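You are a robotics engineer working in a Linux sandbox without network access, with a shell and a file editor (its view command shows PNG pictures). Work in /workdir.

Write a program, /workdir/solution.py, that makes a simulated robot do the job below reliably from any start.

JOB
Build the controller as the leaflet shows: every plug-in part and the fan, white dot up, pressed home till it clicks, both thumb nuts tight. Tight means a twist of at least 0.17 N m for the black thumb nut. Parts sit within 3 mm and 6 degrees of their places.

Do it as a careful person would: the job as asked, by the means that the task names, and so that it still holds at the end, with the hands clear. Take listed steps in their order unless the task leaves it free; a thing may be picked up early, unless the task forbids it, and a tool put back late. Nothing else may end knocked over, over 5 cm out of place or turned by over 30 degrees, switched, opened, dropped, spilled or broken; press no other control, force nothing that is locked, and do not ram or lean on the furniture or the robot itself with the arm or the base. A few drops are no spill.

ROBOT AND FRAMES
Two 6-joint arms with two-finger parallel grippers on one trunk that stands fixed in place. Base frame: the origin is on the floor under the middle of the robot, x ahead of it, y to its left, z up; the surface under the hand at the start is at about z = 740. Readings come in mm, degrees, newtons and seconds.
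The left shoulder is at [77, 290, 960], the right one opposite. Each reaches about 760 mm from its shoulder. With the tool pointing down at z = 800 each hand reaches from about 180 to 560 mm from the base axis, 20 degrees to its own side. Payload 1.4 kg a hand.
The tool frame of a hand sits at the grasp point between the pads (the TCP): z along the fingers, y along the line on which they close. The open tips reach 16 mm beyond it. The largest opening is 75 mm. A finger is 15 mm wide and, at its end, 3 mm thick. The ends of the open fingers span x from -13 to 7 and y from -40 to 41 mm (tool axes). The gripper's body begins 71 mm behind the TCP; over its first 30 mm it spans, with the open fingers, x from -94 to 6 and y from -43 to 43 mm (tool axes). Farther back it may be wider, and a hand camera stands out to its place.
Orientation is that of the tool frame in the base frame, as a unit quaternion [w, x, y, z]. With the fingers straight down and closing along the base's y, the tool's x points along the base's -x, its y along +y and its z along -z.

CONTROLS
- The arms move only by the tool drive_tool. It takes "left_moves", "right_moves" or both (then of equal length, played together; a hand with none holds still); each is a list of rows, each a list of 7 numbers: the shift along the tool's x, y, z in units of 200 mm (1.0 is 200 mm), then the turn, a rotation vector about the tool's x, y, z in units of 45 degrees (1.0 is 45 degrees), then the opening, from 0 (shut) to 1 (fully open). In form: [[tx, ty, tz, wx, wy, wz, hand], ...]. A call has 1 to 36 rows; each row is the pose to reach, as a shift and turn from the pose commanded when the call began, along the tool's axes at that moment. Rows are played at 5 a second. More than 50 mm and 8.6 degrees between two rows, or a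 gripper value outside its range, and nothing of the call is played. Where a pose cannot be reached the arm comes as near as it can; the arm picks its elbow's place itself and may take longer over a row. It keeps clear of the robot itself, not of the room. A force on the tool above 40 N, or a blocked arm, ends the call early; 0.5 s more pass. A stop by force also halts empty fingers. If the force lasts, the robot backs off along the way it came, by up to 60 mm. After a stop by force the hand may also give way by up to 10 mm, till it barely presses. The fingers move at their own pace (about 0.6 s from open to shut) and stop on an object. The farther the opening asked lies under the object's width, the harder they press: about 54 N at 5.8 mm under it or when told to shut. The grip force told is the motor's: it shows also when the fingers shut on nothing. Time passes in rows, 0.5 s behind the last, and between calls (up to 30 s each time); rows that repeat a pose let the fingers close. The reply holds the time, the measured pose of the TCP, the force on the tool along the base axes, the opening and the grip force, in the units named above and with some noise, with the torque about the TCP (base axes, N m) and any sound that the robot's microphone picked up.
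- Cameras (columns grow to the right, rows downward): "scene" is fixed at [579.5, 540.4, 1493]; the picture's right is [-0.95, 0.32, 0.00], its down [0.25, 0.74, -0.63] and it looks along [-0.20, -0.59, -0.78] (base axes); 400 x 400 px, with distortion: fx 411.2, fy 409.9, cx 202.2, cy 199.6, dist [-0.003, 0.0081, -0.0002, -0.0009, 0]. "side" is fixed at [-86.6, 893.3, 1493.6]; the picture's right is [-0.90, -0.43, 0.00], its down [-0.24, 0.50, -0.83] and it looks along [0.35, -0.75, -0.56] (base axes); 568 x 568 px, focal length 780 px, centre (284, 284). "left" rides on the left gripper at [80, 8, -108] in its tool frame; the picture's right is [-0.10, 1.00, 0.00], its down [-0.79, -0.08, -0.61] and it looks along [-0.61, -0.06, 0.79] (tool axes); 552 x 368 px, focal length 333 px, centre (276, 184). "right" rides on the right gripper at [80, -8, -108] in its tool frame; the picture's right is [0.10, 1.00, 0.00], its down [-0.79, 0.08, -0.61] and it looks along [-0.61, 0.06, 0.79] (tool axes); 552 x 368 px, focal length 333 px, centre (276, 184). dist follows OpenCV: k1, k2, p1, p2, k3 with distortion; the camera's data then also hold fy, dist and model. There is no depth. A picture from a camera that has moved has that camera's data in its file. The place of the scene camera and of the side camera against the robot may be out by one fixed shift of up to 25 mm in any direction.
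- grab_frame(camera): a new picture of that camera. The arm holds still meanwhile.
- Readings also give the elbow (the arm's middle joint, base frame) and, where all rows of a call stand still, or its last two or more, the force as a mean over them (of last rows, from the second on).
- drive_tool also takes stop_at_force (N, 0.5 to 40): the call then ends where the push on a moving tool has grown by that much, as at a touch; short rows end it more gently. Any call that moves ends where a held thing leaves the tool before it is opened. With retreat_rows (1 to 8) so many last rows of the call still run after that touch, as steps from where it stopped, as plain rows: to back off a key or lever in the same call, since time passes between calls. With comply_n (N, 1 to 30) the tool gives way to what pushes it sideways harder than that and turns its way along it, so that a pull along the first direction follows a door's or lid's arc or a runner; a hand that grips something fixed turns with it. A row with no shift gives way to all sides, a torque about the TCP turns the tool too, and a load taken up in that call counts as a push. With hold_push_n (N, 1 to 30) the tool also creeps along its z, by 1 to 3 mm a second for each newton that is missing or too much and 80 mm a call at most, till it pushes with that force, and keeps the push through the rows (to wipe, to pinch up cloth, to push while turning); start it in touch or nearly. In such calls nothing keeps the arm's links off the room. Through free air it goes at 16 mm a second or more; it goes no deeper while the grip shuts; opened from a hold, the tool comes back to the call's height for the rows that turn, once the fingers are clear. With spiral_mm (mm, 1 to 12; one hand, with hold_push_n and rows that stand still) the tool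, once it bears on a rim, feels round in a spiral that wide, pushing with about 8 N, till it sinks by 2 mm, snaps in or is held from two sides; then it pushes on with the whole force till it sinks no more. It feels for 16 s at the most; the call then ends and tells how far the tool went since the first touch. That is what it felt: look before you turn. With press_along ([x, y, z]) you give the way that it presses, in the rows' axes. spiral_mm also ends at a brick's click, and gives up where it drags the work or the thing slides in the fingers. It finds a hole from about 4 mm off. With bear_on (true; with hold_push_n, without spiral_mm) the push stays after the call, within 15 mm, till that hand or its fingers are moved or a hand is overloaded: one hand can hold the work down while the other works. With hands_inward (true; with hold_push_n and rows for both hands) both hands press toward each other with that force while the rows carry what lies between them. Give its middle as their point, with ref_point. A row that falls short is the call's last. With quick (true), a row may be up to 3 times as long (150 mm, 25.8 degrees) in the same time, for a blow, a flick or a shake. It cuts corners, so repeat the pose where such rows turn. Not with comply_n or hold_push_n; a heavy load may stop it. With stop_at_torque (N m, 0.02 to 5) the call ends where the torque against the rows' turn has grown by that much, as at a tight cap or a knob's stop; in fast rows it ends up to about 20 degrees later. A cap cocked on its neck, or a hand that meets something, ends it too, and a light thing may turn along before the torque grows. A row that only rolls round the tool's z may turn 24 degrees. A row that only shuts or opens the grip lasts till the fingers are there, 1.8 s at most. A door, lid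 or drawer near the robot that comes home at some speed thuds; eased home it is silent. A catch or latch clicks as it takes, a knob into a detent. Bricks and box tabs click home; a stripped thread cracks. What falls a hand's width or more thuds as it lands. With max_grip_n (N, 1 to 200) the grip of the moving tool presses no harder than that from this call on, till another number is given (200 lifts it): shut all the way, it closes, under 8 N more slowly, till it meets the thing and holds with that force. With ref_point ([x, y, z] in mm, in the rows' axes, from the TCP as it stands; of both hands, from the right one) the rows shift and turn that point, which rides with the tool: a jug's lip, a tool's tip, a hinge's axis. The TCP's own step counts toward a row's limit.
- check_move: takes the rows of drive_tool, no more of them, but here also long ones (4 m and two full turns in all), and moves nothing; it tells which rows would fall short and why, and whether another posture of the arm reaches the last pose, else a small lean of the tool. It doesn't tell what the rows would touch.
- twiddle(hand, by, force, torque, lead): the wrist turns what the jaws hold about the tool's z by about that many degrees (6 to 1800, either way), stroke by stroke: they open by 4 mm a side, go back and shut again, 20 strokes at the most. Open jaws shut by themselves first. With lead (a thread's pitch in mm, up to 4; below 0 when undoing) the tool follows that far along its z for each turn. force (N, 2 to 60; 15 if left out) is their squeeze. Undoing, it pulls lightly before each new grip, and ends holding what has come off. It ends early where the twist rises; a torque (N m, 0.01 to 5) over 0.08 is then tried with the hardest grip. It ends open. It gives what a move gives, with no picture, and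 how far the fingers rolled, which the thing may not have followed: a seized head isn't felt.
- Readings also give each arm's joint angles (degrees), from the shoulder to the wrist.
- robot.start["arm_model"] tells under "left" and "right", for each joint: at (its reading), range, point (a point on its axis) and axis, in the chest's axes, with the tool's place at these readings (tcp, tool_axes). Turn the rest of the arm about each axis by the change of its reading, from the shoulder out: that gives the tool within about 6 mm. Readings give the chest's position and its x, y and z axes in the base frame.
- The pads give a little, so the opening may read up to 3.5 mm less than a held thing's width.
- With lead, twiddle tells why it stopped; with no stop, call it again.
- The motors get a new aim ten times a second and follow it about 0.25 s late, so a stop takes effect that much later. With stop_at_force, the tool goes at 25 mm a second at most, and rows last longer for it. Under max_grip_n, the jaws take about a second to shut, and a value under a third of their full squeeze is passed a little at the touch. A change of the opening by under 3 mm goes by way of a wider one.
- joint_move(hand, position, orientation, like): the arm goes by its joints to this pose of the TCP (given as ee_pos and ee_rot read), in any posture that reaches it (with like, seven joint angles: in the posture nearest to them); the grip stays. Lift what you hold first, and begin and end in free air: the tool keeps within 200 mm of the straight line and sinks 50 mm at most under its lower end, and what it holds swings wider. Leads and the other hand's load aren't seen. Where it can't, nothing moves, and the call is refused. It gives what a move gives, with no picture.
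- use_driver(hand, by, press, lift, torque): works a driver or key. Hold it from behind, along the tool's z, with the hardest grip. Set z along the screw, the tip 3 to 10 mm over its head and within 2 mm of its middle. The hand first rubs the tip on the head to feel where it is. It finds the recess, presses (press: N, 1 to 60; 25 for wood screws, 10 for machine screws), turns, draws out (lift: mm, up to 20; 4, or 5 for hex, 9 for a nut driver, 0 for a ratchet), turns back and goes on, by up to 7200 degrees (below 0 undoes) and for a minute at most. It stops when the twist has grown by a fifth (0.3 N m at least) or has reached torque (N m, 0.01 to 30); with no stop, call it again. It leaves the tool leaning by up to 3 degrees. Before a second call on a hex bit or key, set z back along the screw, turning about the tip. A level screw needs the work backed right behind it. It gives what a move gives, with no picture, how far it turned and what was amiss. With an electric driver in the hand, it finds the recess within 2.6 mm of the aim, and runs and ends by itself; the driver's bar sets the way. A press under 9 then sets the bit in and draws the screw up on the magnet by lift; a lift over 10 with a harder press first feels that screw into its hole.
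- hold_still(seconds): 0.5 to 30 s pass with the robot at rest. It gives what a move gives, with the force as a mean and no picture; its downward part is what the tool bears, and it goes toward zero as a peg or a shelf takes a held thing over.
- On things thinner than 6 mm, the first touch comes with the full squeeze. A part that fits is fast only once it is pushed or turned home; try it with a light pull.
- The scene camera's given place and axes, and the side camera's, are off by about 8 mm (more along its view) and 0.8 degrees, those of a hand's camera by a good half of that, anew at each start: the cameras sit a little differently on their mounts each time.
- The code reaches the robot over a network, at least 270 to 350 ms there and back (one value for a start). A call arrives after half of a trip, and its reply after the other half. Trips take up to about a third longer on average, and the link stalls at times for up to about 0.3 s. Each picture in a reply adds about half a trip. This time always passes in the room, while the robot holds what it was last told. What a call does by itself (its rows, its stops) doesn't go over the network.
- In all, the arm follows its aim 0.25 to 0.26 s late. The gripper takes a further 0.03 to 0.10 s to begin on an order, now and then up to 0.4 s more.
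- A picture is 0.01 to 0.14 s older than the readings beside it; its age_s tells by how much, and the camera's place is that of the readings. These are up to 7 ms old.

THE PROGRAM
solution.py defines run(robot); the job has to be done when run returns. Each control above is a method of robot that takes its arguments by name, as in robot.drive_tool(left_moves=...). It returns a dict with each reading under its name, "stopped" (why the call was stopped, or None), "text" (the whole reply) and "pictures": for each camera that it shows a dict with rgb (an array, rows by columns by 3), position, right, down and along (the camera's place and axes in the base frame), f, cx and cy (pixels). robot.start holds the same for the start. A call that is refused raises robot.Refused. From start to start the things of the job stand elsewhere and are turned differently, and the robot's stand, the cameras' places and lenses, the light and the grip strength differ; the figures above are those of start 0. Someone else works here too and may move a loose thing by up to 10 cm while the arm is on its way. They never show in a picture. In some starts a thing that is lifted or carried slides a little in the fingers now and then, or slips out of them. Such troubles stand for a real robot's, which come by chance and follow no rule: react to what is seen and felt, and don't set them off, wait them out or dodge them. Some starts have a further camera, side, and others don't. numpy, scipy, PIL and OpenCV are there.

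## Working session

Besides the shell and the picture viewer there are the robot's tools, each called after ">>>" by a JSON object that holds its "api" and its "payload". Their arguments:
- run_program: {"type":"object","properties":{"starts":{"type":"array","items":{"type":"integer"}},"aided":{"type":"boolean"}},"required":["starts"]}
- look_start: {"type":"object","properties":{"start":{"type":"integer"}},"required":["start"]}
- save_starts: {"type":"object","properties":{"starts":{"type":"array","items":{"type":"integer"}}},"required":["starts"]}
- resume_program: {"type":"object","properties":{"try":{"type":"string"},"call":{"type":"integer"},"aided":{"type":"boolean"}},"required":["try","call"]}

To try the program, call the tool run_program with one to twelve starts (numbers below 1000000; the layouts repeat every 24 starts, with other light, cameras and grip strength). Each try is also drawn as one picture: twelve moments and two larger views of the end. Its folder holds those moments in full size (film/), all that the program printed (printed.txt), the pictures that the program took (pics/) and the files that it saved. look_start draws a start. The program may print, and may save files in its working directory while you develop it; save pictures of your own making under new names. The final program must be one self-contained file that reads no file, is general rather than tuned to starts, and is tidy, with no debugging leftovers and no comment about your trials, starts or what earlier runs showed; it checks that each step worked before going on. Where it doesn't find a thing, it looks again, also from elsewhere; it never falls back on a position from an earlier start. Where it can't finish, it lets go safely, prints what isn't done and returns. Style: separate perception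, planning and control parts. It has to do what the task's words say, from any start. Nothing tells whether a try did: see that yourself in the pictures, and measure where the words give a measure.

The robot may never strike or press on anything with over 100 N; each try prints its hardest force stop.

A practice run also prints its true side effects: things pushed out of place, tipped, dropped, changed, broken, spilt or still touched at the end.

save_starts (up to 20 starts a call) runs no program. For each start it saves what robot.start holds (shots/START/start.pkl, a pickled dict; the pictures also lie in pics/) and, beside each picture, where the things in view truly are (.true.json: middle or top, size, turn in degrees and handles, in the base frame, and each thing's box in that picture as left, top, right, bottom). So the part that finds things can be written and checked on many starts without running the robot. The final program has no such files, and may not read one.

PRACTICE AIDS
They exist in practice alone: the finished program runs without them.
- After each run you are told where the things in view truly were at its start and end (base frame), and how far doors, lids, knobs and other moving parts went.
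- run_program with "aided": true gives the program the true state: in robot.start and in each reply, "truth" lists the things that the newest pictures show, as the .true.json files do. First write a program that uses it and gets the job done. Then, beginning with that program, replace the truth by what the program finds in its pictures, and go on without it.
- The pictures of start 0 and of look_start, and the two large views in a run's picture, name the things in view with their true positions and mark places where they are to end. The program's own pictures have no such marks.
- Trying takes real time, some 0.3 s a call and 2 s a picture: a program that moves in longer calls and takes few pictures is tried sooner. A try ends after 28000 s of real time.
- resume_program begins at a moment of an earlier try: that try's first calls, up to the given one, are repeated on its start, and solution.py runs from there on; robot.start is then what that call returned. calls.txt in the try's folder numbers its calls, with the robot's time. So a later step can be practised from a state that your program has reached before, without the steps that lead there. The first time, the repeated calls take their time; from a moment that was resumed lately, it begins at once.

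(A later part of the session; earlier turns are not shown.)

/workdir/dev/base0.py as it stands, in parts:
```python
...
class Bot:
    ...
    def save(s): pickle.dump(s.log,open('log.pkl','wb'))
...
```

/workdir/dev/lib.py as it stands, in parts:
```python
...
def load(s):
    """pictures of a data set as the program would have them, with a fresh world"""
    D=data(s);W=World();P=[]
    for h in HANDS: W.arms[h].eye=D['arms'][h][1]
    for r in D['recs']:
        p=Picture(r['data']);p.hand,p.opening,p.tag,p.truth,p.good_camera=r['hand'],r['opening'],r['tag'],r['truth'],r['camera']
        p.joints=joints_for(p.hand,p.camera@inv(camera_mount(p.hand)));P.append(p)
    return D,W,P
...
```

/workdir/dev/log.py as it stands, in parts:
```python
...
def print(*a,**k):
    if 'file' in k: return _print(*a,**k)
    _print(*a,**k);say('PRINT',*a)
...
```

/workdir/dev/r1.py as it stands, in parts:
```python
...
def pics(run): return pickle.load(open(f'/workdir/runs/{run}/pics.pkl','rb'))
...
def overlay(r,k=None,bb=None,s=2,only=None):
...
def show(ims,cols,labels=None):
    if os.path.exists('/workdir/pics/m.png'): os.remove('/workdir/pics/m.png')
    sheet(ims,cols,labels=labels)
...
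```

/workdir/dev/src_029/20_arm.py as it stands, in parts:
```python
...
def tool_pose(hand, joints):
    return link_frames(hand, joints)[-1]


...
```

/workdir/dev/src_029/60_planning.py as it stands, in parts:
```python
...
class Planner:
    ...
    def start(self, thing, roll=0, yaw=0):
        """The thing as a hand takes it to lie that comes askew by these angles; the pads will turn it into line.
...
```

```bash
cd /workdir/dev/src; cat 50_world.py; grep -n "nut" 30_shapes.py 60_planning.py
```

```text
# ======================================================================================================================
# Perception: what is known of the arms and the things
# ======================================================================================================================

class Thing:
    """A thing lies free, rides in a `hand` (at `grip` in the tool frame) or is built onto a `parent` (at `seat`)."""

    def __init__(self, kind, T):
        self.kind, self.shape, self.pose = kind, kind.shape, T
        self.rows = self.hand = self.grip = self.grip_doubt = self.parent = None
        self.seat = np.eye(4)
        self.confirmed = self.built_in = False
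        self.misses, self.failures = 0, []

    @property
    def middle(self):
        return apply(self.pose, self.shape.middle)


class World:
    """One Kalman filter over the errors of both arms and the poses of the things."""

    MEASURING_FLOOR = spread(0.15, 0.15, 0.2, 0.05, 0.05, 0.03)

    def __init__(self):
        self.arms = {hand: ArmModel(hand) for hand in HANDS}
        n = len(ArmModel.SIGMAS)
        self.arm_rows = {hand: np.arange(n) + k * n for k, hand in enumerate(HANDS)}
        self.cov = np.diag(np.tile(ArmModel.SIGMAS, 2) ** 2)
        self.last_joints = {hand: SQUARE_POSTURE for hand in HANDS}
        self.things, self.fixtures, self.rests = [], [(TRUNK, np.eye(4))], []

    def of_kind(self, name):
        return [thing for thing in self.things if thing.kind.name == name]

    def load_of(self, hand):
        return next((thing for thing in self.things if thing.hand == hand), None)

    def one(self, name):
        return next(iter(self.of_kind(name)), None)

    def lacks(self, kind):
        return len(self.of_kind(kind.name)) < kind.count

    def assembly(self):
        """The base and the plates that are built onto it, from the bottom up."""
        return self.of_kind('base') + [thing for name in ('board', 'bridge') for thing in self.of_kind(name) if thing.built_in]

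    def frame(self, name):
        """The pose of a plate of the assembly. That of the base is taken from all plates that are seen on it."""
        own, plates = self.one(name).pose, [plate for plate in self.assembly() if plate.confirmed]
        if name != 'base' or not plates:
            return own
        return own @ untwist(np.mean([twist(inv(own) @ plate.pose @ inv(plate.seat)) for plate in plates], 0))

    def obstacles(self, without=()):
        things = [(SPACER_BERTH if thing.kind.name == 'spacer' and not thing.built_in else thing.shape, thing.pose)
                  for thing in self.things if not thing.hand and thing not in without]
        return things + self.fixtures + [(MAT, holders.pose) for holders in self.of_kind('holders')]

    def inside_mat(self, points):
        """How far each point lies inside the mat's edge."""
        local, edge = apply(inv(self.one('holders').pose), points)[..., :2], MAT.solids[0].corners[:, :2]
        return np.minimum(local - edge.min(0), edge.max(0) - local).min(-1)

    def ground(self, xy):
        """The height of the surface at each place: of the table, the mat, the base or the board."""
        height = np.full(np.shape(xy)[:-1], TABLE_TOP, np.float32)
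        plates = [(thing.shape, thing.pose) for thing in self.of_kind('base') + self.of_kind('board') if not thing.hand]
        for shape, T in [(MAT, self.one('holders').pose)] + plates:
            local, corners = (xy - T[:2, 3]) @ T[:2, :2], shape.solids[0].corners[:, :2]
            height = np.maximum(height, np.float32(T[2, 3]) * ((local > corners.min(0)) & (local < corners.max(0))).all(-1))
        return height

    def put(self, thing, T, doubt):
        """Takes a thing to lie free at T, whatever was known of it."""
        if thing.rows is None:
            thing.rows = np.arange(6) + len(self.cov)
            self.cov = np.pad(self.cov, (0, 6))
        if thing not in self.things:
            self.things.append(thing)
        thing.pose, thing.hand, thing.parent, thing.confirmed, thing.misses = T, None, None, False, 0
        self.cov[thing.rows] = self.cov[:, thing.rows] = 0
        self.loosen(thing, doubt)
        return thing

    def forget(self, thing):
        thing.hand = None
        if thing in self.things:
            self.things.remove(thing)

    def loosen(self, thing, doubt):
        self.cov[np.ix_(thing.rows, thing.rows)] += doubt

    def take(self, thing, hand, found, planned):
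        """A hand has shut on a thing that it `found` at this pose. The pads have drawn it into line, as was `planned`."""
        middle = apply(found, thing.shape.middle)
        middle[1] = apply(planned, thing.shape.middle)[1]
        R = turn_onto(found[:3, :3] @ planned[1, :3], [0, 1, 0]) @ found[:3, :3]
        thing.hand, thing.grip = hand, pose(R, middle - R @ thing.shape.middle)
        thing.grip_doubt = spread(1, 0.4, 0.9, 0.6, 1 if thing.kind.large else 0.5, 0.8, frame=thing.grip)

    def build_in(self, thing, parent, seat):
        """A plate stays a landmark of its own; a small thing goes with its parent from now on."""
        thing.built_in = True
        thing.seat = min(seat @ thing.kind.symmetries, key=lambda turned: abs(wrap(yaw_of(parent.pose @ turned) - yaw_of(thing.pose))))
        if not thing.kind.large:
            thing.parent, thing.pose = parent, parent.pose @ thing.seat

    def correct(self, change):
        for hand, arm in self.arms.items():
            arm.errors += change[self.arm_rows[hand]]
        for thing in self.things:
            thing.pose = thing.pose @ untwist(change[thing.rows])
        for thing in self.things:
            if thing.parent:
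                thing.pose = thing.parent.pose @ thing.seat

    def pin(self, thing, axis, change, sigma):
        """Takes in that one number of a thing's twist has to change by so much."""
        column = self.cov[:, thing.rows[axis]].copy()
        gain = column / (column[thing.rows[axis]] + sigma ** 2)
        self.correct(gain * change)
        self.cov -= np.outer(gain, column)

    def note_move(self, hand, joints):
        """The passing errors of an arm fade as its posture changes, and each joint that moves may take up its play."""
        moved, self.last_joints[hand] = np.abs(joints - self.last_joints[hand]), joints
        rows, kept = self.arm_rows[hand][ArmModel.PASSING], np.exp(-np.linalg.norm(moved) / 70)
        self.arms[hand].errors[ArmModel.PASSING] *= kept
        self.cov[rows] *= kept
        self.cov[:, rows] *= kept
        self.cov[rows, rows] += (1 - kept ** 2) * ArmModel.SIGMAS[ArmModel.PASSING] ** 2 + (0.02 + 0.05 * np.minimum(moved, 1)) ** 2

    def camera(self, picture):
        arm = self.arms[picture.hand]
        return arm.true_pose(picture.joints) @ arm.eye

    def around(self, picture, camera, thing, T):
        """The other things that overlap this one in the picture."""
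        def bearing(shape, P):
            ray = apply(inv(camera) @ P, shape.middle)
            return unit(ray), np.arcsin(min(shape.radius / np.linalg.norm(ray), 1)) / RAD
        ray, size = bearing(thing.shape, T)
        others = [(other, *bearing(other.shape, other.pose)) for other in self.things if other is not thing and not other.hand]
        return [(other.shape, inv(camera) @ other.pose) for other, ray_2, size_2 in others if angle_between(ray, ray_2) < size + size_2]

    def measure(self, picture, thing, extra_doubt=None, guess=None):
        """Fits a free thing to the picture and, if that works, corrects all that is known. Returns the fit."""
        arm, camera = self.arms[picture.hand], self.camera(picture)
        J = np.zeros((6, len(self.cov)))
        J[:, thing.rows] = np.eye(6)
        J[:, self.arm_rows[picture.hand]] = -adjoint(inv(thing.pose) @ camera @ inv(arm.eye)) @ arm.jacobian(picture.joints)
        doubt = J @ self.cov @ J.T + (0 if extra_doubt is None else extra_doubt)
        prior = doubt + self.MEASURING_FLOOR
        fit = Fit(picture, thing.shape, inv(camera) @ thing.pose, prior, self.around(picture, camera, thing, thing.pose), guess)
        if fit.good():
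            if extra_doubt is not None:
                self.loosen(thing, extra_doubt)
            gain = self.cov @ J.T @ np.linalg.inv(prior)
            self.correct(gain @ fit.twist)
            self.cov -= gain @ (prior - np.linalg.inv(np.linalg.inv(prior) + fit.information)) @ gain.T
            self.cov = (self.cov + self.cov.T) / 2
        return fit

    def measure_load(self, picture, thing, fingers):
        """Fits a held thing. It may have slid down in the fingers; a large one may also have swung."""
        arm, fits, to_thing = self.arms[picture.hand], [], adjoint(inv(thing.grip) @ shift(z=10))
        to_camera, fall = inv(arm.eye), np.r_[arm.true_pose(picture.joints)[2, :3] * [4, 0, 4], 0, 0, 0]
        creep, swing = (0.7, 10) if thing.kind.large else (0.2, 1.5)
        for slip, handicap in ((spread(0.3, 0.1, 0.3, 0.1, creep, 0.2), 0), (spread(1.8, 0.5, 1.8, 1, swing, 2) + np.outer(fall, fall), 0.1)):
            prior = thing.grip_doubt + to_thing @ slip @ to_thing.T
            fit = Fit(picture, thing.shape, to_camera @ thing.grip, prior, [(fingers, to_camera)])
            fits.append((fit.support - 0.006 * fit.surprise - handicap, fit, prior))
            if fit.good(0.75) and fit.surprise < 12:
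                break
        _, fit, prior = max(fits, key=lambda entry: entry[0])
        if fit.good():
            thing.grip, thing.grip_doubt = inv(to_camera) @ fit.pose, np.linalg.inv(np.linalg.inv(prior) + fit.information)
        return fit

    def observe(self, picture):
        """Takes in a picture. Marks which of the things in view it confirms, and returns their fits."""
        hand, fits = picture.hand, {}
        to_camera, load = inv(self.arms[hand].eye), self.load_of(hand)
        fingers = Shape(finger_solids(picture.opening))
        self.note_move(hand, picture.joints)
        picture.cover(GRIPPER_FRONT, to_camera)
        if load:
            fits[load] = self.measure_load(picture, load, fingers)
            picture.cover(load.shape, to_camera @ load.grip)
        picture.cover(fingers, to_camera)
        for thing in sorted(self.things, key=lambda t: self.nearness(picture, t), reverse=True):
            if not thing.hand and not thing.parent and self.nearness(picture, thing) > 0:
                fit = self.measure(picture, thing)
                if fit.seen > 30 and not fit.good():
                    fit = self.measure(picture, thing, spread(5, 5, 0.2, 0.2, 0.2, 3 if thing.kind.large else 10, frame=thing.pose))
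                fits[thing] = fit
        for thing, fit in fits.items():
            thing.confirmed = fit.good()
            thing.misses = 0 if thing.confirmed else thing.misses + (fit.seen > 70 and fit.support < 0.25)
        picture.camera = self.camera(picture)
        return fits

    def nearness(self, picture, thing):
        """How large a thing shows in the picture; 0 if too little of it is there to be of use."""
        points = apply(inv(self.camera(picture)) @ thing.pose, thing.shape.points)
        share = np.mean(picture.shows(picture.project(points)) & (points[:, 2] > 40))
        size = thing.shape.radius * picture.f / max(points[:, 2].mean(), 40)
        return share * size if share > (0.25 if thing.kind.large else 0.7) and size > 12 else 0.0


30_shapes.py:90:    Kind('nut', [rod(0, 0, 24.9, 4, NUT_HEIGHT, BLACK, 12, 15), rod(0, 0, 14, 0, 4, BLACK, 12, 15), *bore(6.4, NUT_HEIGHT)],
60_planning.py:18:        self.on_posts, self.screwed = parent == 'base' and name != 'fan', name == 'nut'
60_planning.py:37:           *[Step('nut', 'base', (x, y, BRIDGE_LEVEL)) for x, y in POSTS],
60_planning.py:226:        """A nut is best held straight and by its middle, and by the hand that can turn it farthest."""
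```

```bash
cd /workdir/dev; cat > t1.py <<'E'
from r1 import *
for run,ks in (('030_start107',(99,100,101,102)),('030_start103',(88,89,90,91))):
    P=pics(run)
    for k in ks:
        print(run,k,P[k]['call'],[(x['name'][-8:],x['centre'],x['yaw'],x.get('tilt')) for x in P[k]['truth'] if 'base' in x['name'] or 'nut' in x['name']])
P=pics('030_start107');Q=pics('030_start103')
show([overlay(P[99],s=1.3),overlay(P[100],s=1.3),overlay(Q[88],s=1.3),overlay(Q[89],s=1.3)],2)
E
timeout 100 python3 t1.py
```

```text
030_start107 99 488 [('ler base', [361.0, 77.0, 788.0], -90.0, 0), ('humb nut', [270.0, -190.0, 747.0], -82.0, 0), ('humb nut', [366.0, -13.0, 839.0], 161.0, 1)]
030_start107 100 607 [('ler base', [366.0, 72.0, 788.0], -87.0, 0), ('humb nut', [270.0, -190.0, 747.0], -82.0, 0), ('humb nut', [378.0, -19.0, 822.0], 107.0, 0)]
030_start107 101 609 [('ler base', [366.0, 72.0, 788.0], -87.0, 0), ('humb nut', [270.0, -190.0, 747.0], -82.0, 0), ('humb nut', [378.0, -19.0, 822.0], 107.0, 0)]
030_start107 102 612 [('ler base', [366.0, 72.0, 788.0], -87.0, 0), ('humb nut', [270.0, -190.0, 747.0], -82.0, 0), ('humb nut', [378.0, -19.0, 822.0], 107.0, 0)]
030_start103 88 422 [('ler base', [462.0, -23.0, 788.0], -90.0, 0), ('humb nut', [469.0, -115.0, 838.0], -44.0, 0), ('humb nut', [346.0, -233.0, 747.0], -33.0, 0)]
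030_start103 89 459 [('ler base', [461.0, -22.0, 788.0], -90.0, 0), ('humb nut', [467.0, -115.0, 825.0], 43.0, 0), ('humb nut', [346.0, -233.0, 747.0], -33.0, 0)]
030_start103 90 461 [('ler base', [461.0, -22.0, 788.0], -90.0, 0), ('humb nut', [467.0, -115.0, 825.0], 43.0, 0), ('humb nut', [346.0, -233.0, 747.0], -33.0, 0)]
030_start103 91 463 [('ler base', [461.0, -22.0, 788.0], -90.0, 0), ('humb nut', [467.0, -115.0, 825.0], 43.0, 0), ('humb nut', [346.0, -233.0, 747.0], -33.0, 0)]
```

View /workdir/pics/m.png

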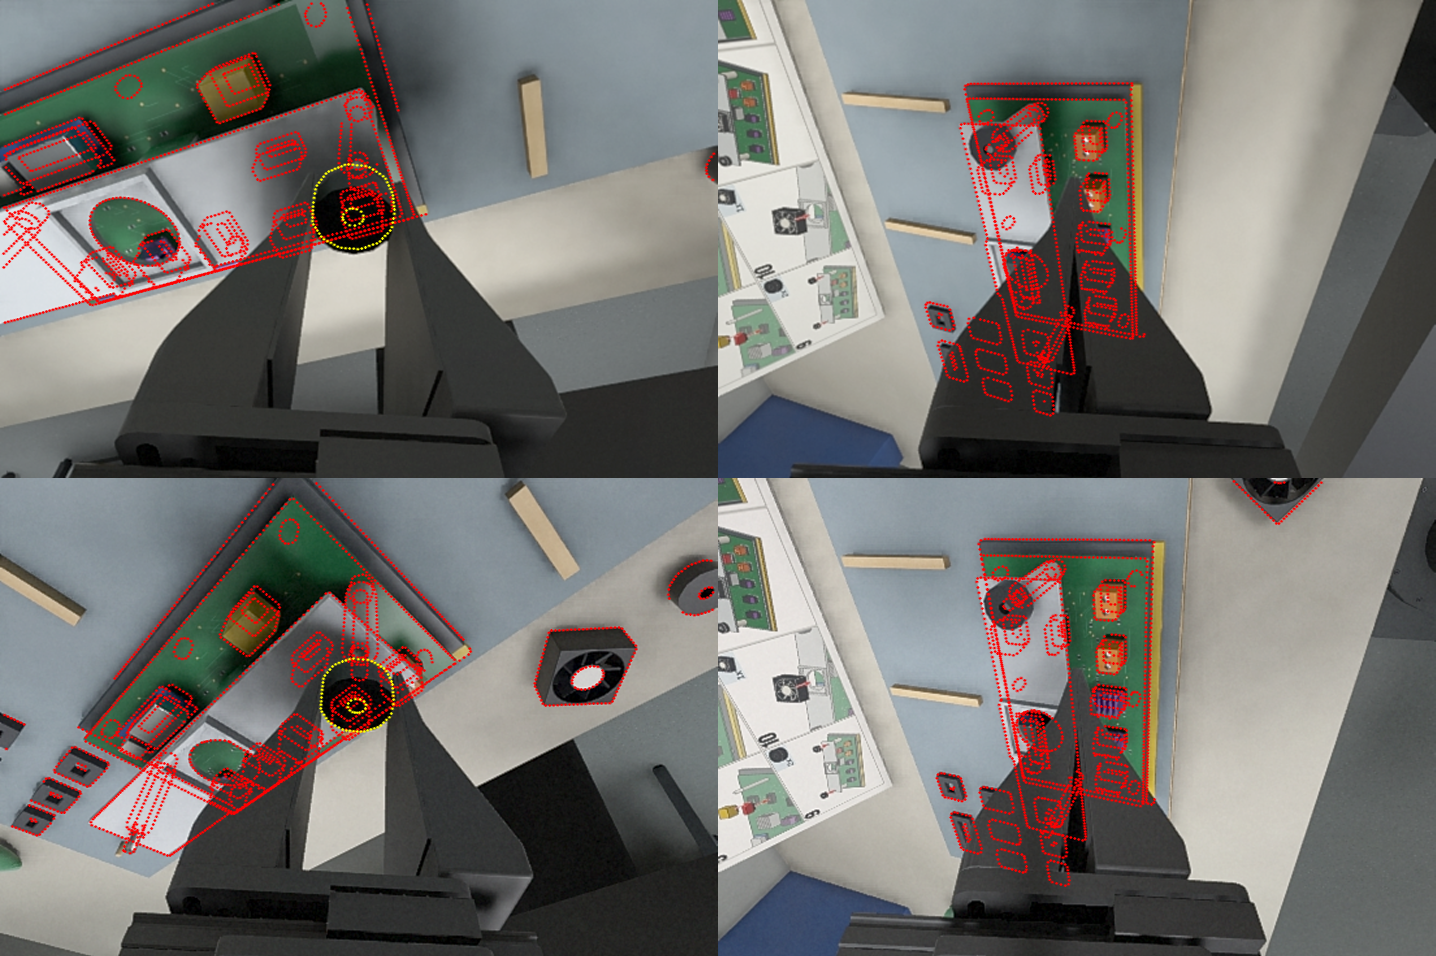

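```bash
cd /workdir; cat > solution.py <<'E'
import numpy as np
def show(tag,r):
    print(tag,r['right_ee_pos'],r['right_ee_rot'],r['right_joint angles'],'w',r['right_grip_width'],r['right_finger_force'],'F',r['right_wrist_force'],r['right_ft_torque'])
    print('   ',[(x['name'][-8:],x['centre'],x['yaw']) for x in r.get('truth') or [] if 'base' in x['name'] or 'nut' in x['name']])
def run(robot):
    show('start',robot.start);print(robot.start['text'][-500:])
    show('pic',robot.grab_frame(camera='right'))
    show('pic',robot.grab_frame(camera='scene'))
    show('shut',robot.drive_tool(right_moves=[[0,0,0,0,0,0,0]]))
    show('pic',robot.grab_frame(camera='right'))
E
```

```text
(no output)
```

>>> {"api": "resume_program", "payload": {"try": "030_start103", "call": 454, "aided": true}}

```text
start 103: the program crashed; ended at 915 s after 1 calls; force stops 0; side effects: fan bridge is still touched; picture: runs/031_start103/film.png
truly, at the start (base frame, mm): grey controller base middle [461.0, -23.0, 788.0], turned -90.0 degrees; green main board middle [601.0, -55.0, 768.0], turned -90.0 degrees; white spacer middle [454.0, 172.0, 771.0], turned -126.0 degrees; white spacer middle [319.0, -56.0, 762.0], turned 38.0 degrees; grey fan bridge middle [427.0, -259.0, 761.0], turned -90.0 degrees; processor module middle [349.0, 107.0, 749.0], turned 49.0 degrees; purple driver module middle [477.0, 240.0, 759.0], turned -2.0 degrees; purple driver module middle [472.0, 132.0, 759.0], turned 84.0 degrees; purple driver module middle [367.0, 202.0, 750.0], turned -29.0 degrees; yellow relay middle [653.0, 110.0, 760.0], turned 28.0 degrees; red fuse middle [650.0, 209.0, 759.0], turned 69.0 degrees; orange terminal middle [390.0, 275.0, 751.0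], turned -88.0 degrees; orange terminal middle [370.0, -115.0, 751.0], turned -89.0 degrees; black thumb nut middle [509.0, -241.0, 756.0], turned -91.0 degrees; black thumb nut middle [346.0, -233.0, 747.0], turned -33.0 degrees; black fan middle [341.0, -169.0, 750.0], turned 49.0 degrees
truly, at the end (base frame, mm): grey controller base middle [461.0, -22.0, 788.0], turned -90.0 degrees; green main board middle [461.0, -23.0, 776.0], turned -91.0 degrees; white spacer middle [467.0, -114.0, 789.0], turned 145.0 degrees; white spacer middle [468.0, 70.0, 789.0], turned 127.0 degrees; grey fan bridge middle [467.0, -22.0, 816.0], turned -90.0 degrees; processor module middle [496.0, 21.0, 777.0], turned -91.0 degrees; purple driver module middle [430.0, 8.0, 778.0], turned -90.0 degrees; purple driver module middle [430.0, 44.0, 778.0], turned 90.0 degrees; purple driver module middle [429.0, -28.0, 778.0], turned -90.0 degrees; yellow relay middle [497.0, -75.0, 779.0], turned 90.0 degrees; red fuse middle [463.0, -77.0, 778.0], turned 89.0 degrees; orange terminal middle [425.0, -103.0, 779.0], turned -91.0 degrees; orange terminal middle [425.0, -67.0, 779.0], turned -91.0 degrees; black thumb nut middle [467.0, -114.0, 825.0], turned 83.0 degrees; black thumb nut middle [346.0, -233.0, 747.0], turned -33.0 degrees; black fan middle [341.0, -169.0, 750.0], turned 49.0 degrees
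start [464.3, -99.3, 832.1] [-0.02, 0.923, -0.374, -0.092] [28.2, 47.4, 0.0, 70.3, 67.3, 80.5, -108.2] w 33.8 0.0 F [0.1, 0.3, 0.7] [-0.03, -0.04, -0.03]
    [('ler base', [461.0, -22.0, 788.0], -90.0), ('humb nut', [467.0, -114.0, 825.0], 83.0), ('humb nut', [346.0, -233.0, 747.0], -33.0)]
6]
left_elbow: [86.0, 325.9, 1223.1]
right_ee_pos: [464.3, -99.3, 832.1]
right_ee_rot: [-0.02, 0.923, -0.374, -0.092]
right_wrist_force: [0.1, 0.3, 0.7]
right_ft_torque: [-0.03, -0.04, -0.03]
right_grip_width: 33.8
right_finger_force: 0.0
right_joint angles: [28.2, 47.4, 0.0, 70.3, 67.3, 80.5, -108.2]
right_elbow: [248.9, -199.0, 1139.1]
right joints allow a turn about the tool's z of: [230.0, 0.0]
chest position: [-0.0, 0.1, 959.9]
chest axes: [[1.0, 0.0, 0.0], [0.0, 1.0, 0.0], [0.0, 0.0, 1.0]]
Traceback (most recent call last):
  File "solution.py", line 7, in run
    show('pic',robot.grab_frame(camera='right'))
    ~~~~^^^^^^^^^^^^^^^^^^^^^^^^^^^^^^^^^^^^^^^^
  File "solution.py", line 3, in show
    print(tag,r['right_ee_pos'],r['right_ee_rot'],r['right_joint angles'],'w',r['right_grip_width'],r['right_finger_force'],'F',r['right_wrist_force'],r['right_ft_torque'])
              ~^^^^^^^^^^^^^^^^
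KeyError: 'right_ee_pos'
```

```bash
cd /workdir; cat > solution.py <<'E'
import numpy as np
def show(tag,r):
    if 'right_ee_pos' in r: print(tag,r['right_ee_pos'],r['right_ee_rot'],r['right_joint angles'],'w',r['right_grip_width'],r['right_finger_force'],'F',r['right_wrist_force'],r['right_ft_torque'])
    print('   ',[(x['name'][-8:],x['centre'],x['yaw']) for x in r.get('truth') or [] if 'base' in x['name'] or 'nut' in x['name']])
def run(robot):
    show('start',robot.start)
    show('pic',robot.grab_frame(camera='right'))
    for o in (.37,.33,.29,.25,0):
        show('shut',robot.drive_tool(right_moves=[[0,0,0,0,0,0,o]]))
        show('pic',robot.grab_frame(camera='right'))
E
```

```text
(no output)
```

>>> {"api": "resume_program", "payload": {"try": "030_start103", "call": 454, "aided": true}}

```text
start 103: the program ran to its end; ended at 924 s after 11 calls; force stops 0; side effects: none; picture: runs/032_start103/film.png
truly, at the start (base frame, mm): grey controller base middle [461.0, -23.0, 788.0], turned -90.0 degrees; green main board middle [601.0, -55.0, 768.0], turned -90.0 degrees; white spacer middle [454.0, 172.0, 771.0], turned -126.0 degrees; white spacer middle [319.0, -56.0, 762.0], turned 38.0 degrees; grey fan bridge middle [427.0, -259.0, 761.0], turned -90.0 degrees; processor module middle [349.0, 107.0, 749.0], turned 49.0 degrees; purple driver module middle [477.0, 240.0, 759.0], turned -2.0 degrees; purple driver module middle [472.0, 132.0, 759.0], turned 84.0 degrees; purple driver module middle [367.0, 202.0, 750.0], turned -29.0 degrees; yellow relay middle [653.0, 110.0, 760.0], turned 28.0 degrees; red fuse middle [650.0, 209.0, 759.0], turned 69.0 degrees; orange terminal middle [390.0, 275.0, 751.0],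 turned -88.0 degrees; orange terminal middle [370.0, -115.0, 751.0], turned -89.0 degrees; black thumb nut middle [509.0, -241.0, 756.0], turned -91.0 degrees; black thumb nut middle [346.0, -233.0, 747.0], turned -33.0 degrees; black fan middle [341.0, -169.0, 750.0], turned 49.0 degrees
truly, at the end (base frame, mm): grey controller base middle [461.0, -22.0, 788.0], turned -90.0 degrees; green main board middle [461.0, -23.0, 776.0], turned -91.0 degrees; white spacer middle [467.0, -114.0, 789.0], turned 145.0 degrees; white spacer middle [468.0, 70.0, 789.0], turned 127.0 degrees; grey fan bridge middle [467.0, -22.0, 816.0], turned -90.0 degrees; processor module middle [496.0, 21.0, 777.0], turned -91.0 degrees; purple driver module middle [430.0, 8.0, 778.0], turned -90.0 degrees; purple driver module middle [430.0, 44.0, 778.0], turned 90.0 degrees; purple driver module middle [429.0, -28.0, 778.0], turned -90.0 degrees; yellow relay middle [497.0, -75.0, 779.0], turned 90.0 degrees; red fuse middle [463.0, -77.0, 778.0], turned 89.0 degrees; orange terminal middle [425.0, -103.0, 779.0], turned -91.0 degrees; orange terminal middle [425.0, -67.0, 779.0], turned -91.0 degrees; black thumb nut middle [467.0, -115.0, 825.0], turned 73.0 degrees; black thumb nut middle [346.0, -233.0, 747.0], turned -33.0 degrees; black fan middle [341.0, -169.0, 750.0], turned 49.0 degrees
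 70.3, 67.3, 80.5, -108.2] w 33.8 0.0 F [0.1, 0.3, 0.7] [-0.03, -0.04, -0.03]
    [('ler base', [461.0, -22.0, 788.0], -90.0), ('humb nut', [467.0, -114.0, 825.0], 83.0), ('humb nut', [346.0, -233.0, 747.0], -33.0)]
    [('ler base', [461.0, -22.0, 788.0], -90.0), ('humb nut', [467.0, -114.0, 825.0], 83.0), ('humb nut', [346.0, -233.0, 747.0], -33.0)]
shut [462.9, -96.3, 832.1] [-0.025, 0.923, -0.372, -0.098] [28.2, 47.4, 0.0, 70.3, 67.3, 79.5, -108.3] w 28.1 0.4 F [0.5, -1.3, 0.1] [-0.04, -0.01, -0.02]
    [('ler base', [461.0, -22.0, 788.0], -90.0), ('humb nut', [467.0, -114.0, 825.0], 83.0), ('humb nut', [346.0, -233.0, 747.0], -33.0)]
    [('ler base', [461.0, -22.0, 788.0], -90.0), ('humb nut', [467.0, -114.0, 825.0], 83.0), ('humb nut', [346.0, -233.0, 747.0], -33.0)]
shut [462.7, -96.4, 832.1] [-0.027, 0.923, -0.372, -0.097] [28.2, 47.1, 0.0, 70.9, 66.8, 79.5, -108.4] w 24.8 0.3 F [1.1, 0.2, -0.5] [-0.04, 0.02, 0.01]
    [('ler base', [461.0, -22.0, 788.0], -90.0), ('humb nut', [467.0, -114.0, 825.0], 83.0), ('humb nut', [346.0, -233.0, 747.0], -33.0)]
    [('ler base', [461.0, -22.0, 788.0], -90.0), ('humb nut', [467.0, -114.0, 825.0], 83.0), ('humb nut', [346.0, -233.0, 747.0], -33.0)]
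shut [463.1, -95.2, 833.8] [-0.027, 0.923, -0.37, -0.098] [28.2, 47.3, 0.0, 70.3, 67.4, 79.4, -108.5] w 22.0 0.1 F [-0.8, -0.8, -0.3] [-0.01, -0.06, -0.01]
    [('ler base', [461.0, -22.0, 788.0], -90.0), ('humb nut', [467.0, -114.0, 825.0], 81.0), ('humb nut', [346.0, -233.0, 747.0], -33.0)]
    [('ler base', [461.0, -22.0, 788.0], -90.0), ('humb nut', [467.0, -114.0, 825.0], 81.0), ('humb nut', [346.0, -233.0, 747.0], -33.0)]
shut [462.6, -95.2, 832.7] [-0.028, 0.924, -0.369, -0.098] [28.3, 47.1, 0.0, 70.7, 67.0, 79.4, -108.6] w 18.7 0.0 F [1.4, 0.8, 0.7] [-0.01, 0.04, 0.01]
    [('ler base', [461.0, -22.0, 788.0], -90.0), ('humb nut', [467.0, -114.0, 825.0], 79.0), ('humb nut', [346.0, -233.0, 747.0], -33.0)]
    [('ler base', [461.0, -22.0, 788.0], -90.0), ('humb nut', [467.0, -114.0, 825.0], 79.0), ('humb nut', [346.0, -233.0, 747.0], -33.0)]
shut [463.7, -94.6, 833.4] [-0.03, 0.924, -0.368, -0.098] [28.2, 47.2, 0.0, 70.4, 67.0, 79.1, -108.8] w 0.0 41.6 F [0.0, -0.1, -0.8] [0.0, 0.03, 0.0]
    [('ler base', [461.0, -22.0, 788.0], -90.0), ('humb nut', [467.0, -115.0, 825.0], 73.0), ('humb nut', [346.0, -233.0, 747.0], -33.0)]
    [('ler base', [461.0, -22.0, 788.0], -90.0), ('humb nut', [467.0, -115.0, 825.0], 73.0), ('humb nut', [346.0, -233.0, 747.0], -33.0)]
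```

```bash
cd /workdir/runs/032_start103; ls pics; python3 -c "
from PIL import Image
import glob
f=sorted(glob.glob('pics/*right.png'))[-6:]
im=Image.new('RGB',(552*3,368*2))
for i,x in enumerate(f):
    a=Image.open(x).convert('RGB').point(lambda v:255*(v/255)**.6);im.paste(a,(i%3*552,i//3*368))
im.save('/workdir/pics/m.png')"
```

```text
509_right.json
509_right.png
511_right.json
511_right.png
513_right.json
513_right.png
515_right.json
515_right.png
517_right.json
517_right.png
519_right.json
519_right.png
```

View /workdir/pics/m.png

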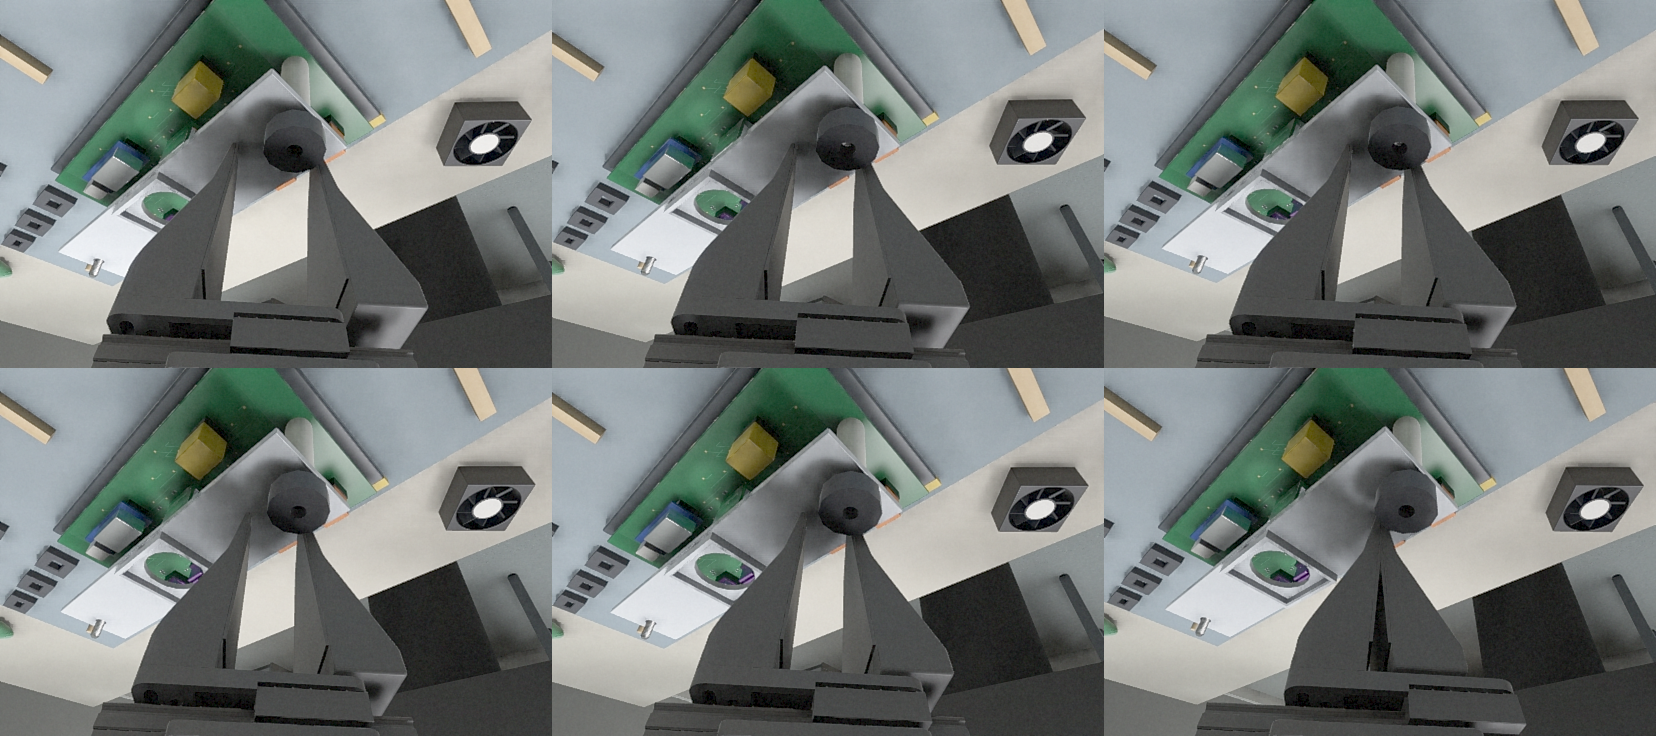

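```bash
cd /workdir/dev; cat > t1.py <<'E'
from r1 import *
for run,k in (('030_start107',99),('030_start103',88)):
    P=pics(run);q=P[k]['joints'];print(q.round(1),tool_pose('right',q)[:3,3].round(1))
print(tool_pose('right',np.array([28.2,47.4,70.3,67.3,80.5,-108.2]))[:3,3])
S=pickle.load(open('/workdir/shots/0/start.pkl','rb')) if os.path.exists('/workdir/shots/0/start.pkl') else None
if S: print([(j['range']) for j in S['arm_model']['right']['joints']] if 'joints' in S['arm_model']['right'] else S['arm_model']['right'])
E
timeout 100 python3 t1.py; cat src/20_arm.py; grep -n "def roll_range" -A22 src/60_planning.py; grep -h "out of reach" ../runs/030_start*/log.txt ../runs/029_start*/log.txt | cut -c1-250 | head -20
```

```text
[  48.8   34.3   90.    54.9   89.1 -107.2] [367.2  -9.2 848.8]
[  27.4   47.2   68.1   70.    84.7 -107.6] [ 473.4 -115.5  845.6]
[464.41 -98.79 832.75]
{'at': [31.24, 16.17, 0.0, 89.09, 74.32, 89.59, 31.16], 'range': [[-148.0, 173.0], [-88.0, 118.0], [0.0, 0.0], [2.0, 175.0], [-88.0, 88.0], [2.0, 178.0], [-118.0, 118.0]], 'point': [[60.0, -300.0, -40.9], [77.1, -289.6, 0.0], [77.1, -289.6, 0.0], [139.9, -251.5, 253.6], [355.5, -120.7, 247.0], [389.8, -100.0, 173.3], [356.1, -120.1, 137.7]], 'axis': [[0.0, 0.0, 1.0], [-0.5186, 0.855, 0.0], [0.0, 0.0, 0.0], [-0.5186, 0.855, 0.0], [-0.5186, 0.855, 0.0], [-0.855, -0.5186, -0.0074], [0.0027, 0.0099, -0.9999]], 'slides': [False, False, False, False, False, False, False], 'tcp': [312.5, -118.9, 6.6], 'tool_axes': [[-1.0, -0.0014, -0.0027], [-0.0014, 1.0, 0.0099], [0.0027, 0.0099, -0.9999]]}
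# ======================================================================================================================
# The arms' kinematics
# ======================================================================================================================

HANDS = ('left', 'right')
SIDE = {'left': 1, 'right': -1}
DOWN = np.diag([-1.0, 1.0, -1.0])
SHOULDER = {hand: np.array([60, 300 * SIDE[hand], 960.0]) for hand in HANDS}
SQUARE_POSTURE = np.array([0, 0, 90, 90, 90, 0.0])
JOINT_LOW = np.array([-100, -70, 27, -84, 12, -113.0])
JOINT_HIGH = np.array([110, 110, 160, 84, 168, 113.0])
WRIST_IN_TOOL = np.array([-44.0, 0.0, -166.3])
UPPER_ARM, FOREARM, WRIST_LINK = 264.0, np.array([245.0, 0.0, 60.0]), 74.0
FULL_OPENING = 75.0
# Newtons for each mm by which the tool trails its aim, and by which the arm bends beyond what its readings show.
JOINT_STIFFNESS, ARM_STIFFNESS = 2.3, 3.1


def joint_axes(hand):
    s = SIDE[hand]
    return np.array([[0, 0, -s], [0, 1, 0], [0, 1, 0], [0, 1, 0], [s, 0, 0], [0, 0, s]], float)


def link_frames(hand, joints):
    """The frames behind the six joints, and last the tool's."""
    offsets = (SHOULDER[hand], [20, 0, 0], [0, 0, UPPER_ARM], FOREARM, [0, 0, -WRIST_LINK], [0, 0, 0])
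    T, frames = np.eye(4), []
    for axis, offset, angle in zip(joint_axes(hand), offsets, joints - SQUARE_POSTURE):
        T = T @ pose(rot(axis * angle), offset)
        frames.append(T)
    return frames + [T @ pose(DOWN, -DOWN @ WRIST_IN_TOOL)]


def tool_pose(hand, joints):
    return link_frames(hand, joints)[-1]


def joints_for(hand, T):
    """The joint angles (elbow up) that put the tool at a pose, or at each of a stack; the arm is straight if it is too far."""
    s, M = SIDE[hand], T[..., :3, :3] @ DOWN
    wrist = T[..., :3, 3] + T[..., :3, :3] @ WRIST_IN_TOOL - SHOULDER[hand]
    heading = np.arctan2(wrist[..., 1], wrist[..., 0])
    cos, sin = np.cos(heading)[..., None], np.sin(heading)[..., None]
    ahead, across = cos * M[..., 0, :] + sin * M[..., 1, :], cos * M[..., 1, :] - sin * M[..., 0, :]
    pitch = np.arctan2(ahead[..., 2], M[..., 2, 2])
    swing, roll = np.arcsin(np.clip(-across[..., 2], -1, 1)), np.arctan2(across[..., 0], across[..., 1])
    out = np.hypot(wrist[..., 0], wrist[..., 1]) - 20 + WRIST_LINK * np.sin(pitch)
    rise = wrist[..., 2] + WRIST_LINK * np.cos(pitch)
    span, forearm = np.hypot(out, rise), np.linalg.norm(FOREARM)
    shoulder = np.arctan2(out, rise) - np.arccos(np.clip((UPPER_ARM ** 2 + span ** 2 - forearm ** 2) / (2 * UPPER_ARM * span), -1, 1))
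    elbow = np.arccos(np.clip((span ** 2 - UPPER_ARM ** 2 - forearm ** 2) / (2 * UPPER_ARM * forearm), -1, 1))
    elbow = elbow - np.arctan2(FOREARM[0], FOREARM[2])
    return SQUARE_POSTURE + np.stack([-s * heading, shoulder, elbow, pitch - shoulder - elbow, s * swing, s * roll], -1) / RAD


def strain(joints):
    """Near 0 for an easy posture, about 1 at a joint's limit, infinite beyond it."""
    room = np.minimum(joints - JOINT_LOW, JOINT_HIGH - joints)
    return np.where(room.min(-1) >= 0, np.exp(-np.maximum(room, 0) / [10, 10, 14, 7, 10, 8]).sum(-1), np.inf)


def camera_mount(hand):
    """The hand camera's nominal pose in the tool frame."""
    along = unit([-0.6095, -0.0595 * SIDE[hand], 0.7905])
    right = unit([-along[1] / along[0], 1, 0])
    return pose(np.array([right, np.cross(along, right), along]).T, [79.7, 7.8 * SIDE[hand], -107.8])


class ArmModel:
    """Tells where a hand truly is at given joint readings.

    Its errors: six lasting joint offsets, six that pass with the posture, a twist of the shoulder and one of the hand."""

    SIGMAS = np.array([2.0] * 6 + [0.2] * 6 + [2, 2, 2, 0.4, 0.4, 0.4] + [1.2, 1.2, 1.2, 0.3, 0.3, 0.3])
    PASSING = slice(6, 12)

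    def __init__(self, hand):
        self.hand = hand
        self.errors = np.zeros(len(self.SIGMAS))
        self.eye = camera_mount(hand)

    def terms(self):
        lasting, passing, shoulder, wrist = self.errors.reshape(4, 6)
        return shift(*SHOULDER[self.hand]) @ untwist(shoulder) @ shift(*-SHOULDER[self.hand]), lasting + passing, untwist(wrist)

    def true_pose(self, joints):
        stand, offsets, wrist = self.terms()
        return stand @ tool_pose(self.hand, joints + offsets) @ wrist

    def joints_for(self, T):
        stand, offsets, wrist = self.terms()
        joints = joints_for(self.hand, inv(stand) @ T @ inv(wrist))
        return np.where(joints[..., 2:3] > 14, joints - offsets, 0.0)

    def jacobian(self, joints):
        """The tool's twist, in its own frame, for a change of each error."""
        *frames, tool = link_frames(self.hand, joints + self.terms()[1])
        turns = np.array([adjoint(inv(tool) @ frame)[:, 3:] @ axis for frame, axis in zip(frames, joint_axes(self.hand))]).T
        return np.hstack([turns, turns, adjoint(inv(tool) @ shift(*SHOULDER[self.hand])), np.eye(6)])


351:    def roll_range(self, hand, thing, T):
352-        """The widest span of turns about its axis through which the hand can take the thing at T: (lowest, highest)."""
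353-        yaws = np.arange(-360, 360, 5.0)
354-        tools = np.array([T @ pose(rz(yaw)) @ inv(thing.grip) for yaw in yaws])
355-        usable = np.isfinite(strain(self.world.arms[hand].joints_for(tools)))
356-        usable &= clearance(hand_shape(25, FINGER_PLAY), tools, self.world.fixtures, 20) > 15
357-        spans = [span for span in np.split(np.arange(len(yaws)), np.flatnonzero(np.diff(usable)) + 1) if usable[span[0]]]
358-        span = max(spans, key=len, default=[0])
359-        return yaws[span[0]] + 5, yaws[span[-1]] - 5
360-
361-    def route(self, hand, start, end, opening):
362-        """Postures from start to end, close enough together for the robot, that arch over whatever is in the way."""
363-        arm, load, obstacles = self.world.arms[hand], self.world.load_of(hand), self.world.obstacles() + [(LOW_AIR, np.eye(4))]
364-        best = None
365-        for lean, fold in ((0, 0), (4, 0), (8, 0), (13, 0), (19, 4), (26, 10), (34, 20)):
366-            def posture(share):
367-                joints = start + share * (end - start)
368-                arch = np.sin(np.pi * share) ** 0.6 if 0 < share < 1 else 0.0
369-                joints = joints + arch * np.array([0, -lean, fold, lean - fold, 0, 0])
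370-                return np.clip(joints, np.minimum(JOINT_LOW, np.minimum(start, end)), np.maximum(JOINT_HIGH, np.maximum(start, end)))
371-            fine = np.array([posture(share) for share in np.linspace(0, 1, 61)])
372-            tools = np.array([arm.true_pose(joints) for joints in fine])
373-            room = clearance(hand_shape(round(opening), 3), tools, obstacles, 25)
   ! c1214 F[2 0 5] Tz-0.01 w22.0  right hand out of reach, approached as far as the arm can: row 12 (row 12: joint 4 at its end (1 is at the shoulder); short by 1.0 mm and 0.0 degrees)
    push4 c1214 [ 1.9  1.6 29.1]  F[2 0 5] Tz-0.01 w22.0  right hand out of reach, approached as far as the arm can: row 12 (row 12: joint 4 at its end (1 is at the shoulder); short by 1.0 mm and 0.0 degrees)
   ! c1234 F[-2 -2  7] Tz0.0 w22.0  right hand out of reach, approached as far as the arm can: row 5 (row 5: joint 4 at its end (1 is at the shoulder); short by 0.0 mm and 0.0 degrees) m
    push4 c1234 [ 1.9  1.4 27.6]  F[-2 -2  7] Tz0.0 w22.0  right hand out of reach, approached as far as the arm can: row 5 (row 5: joint 4 at its end (1 is at the shoulder); short by 0.0 mm and 0.0 degrees) m
```

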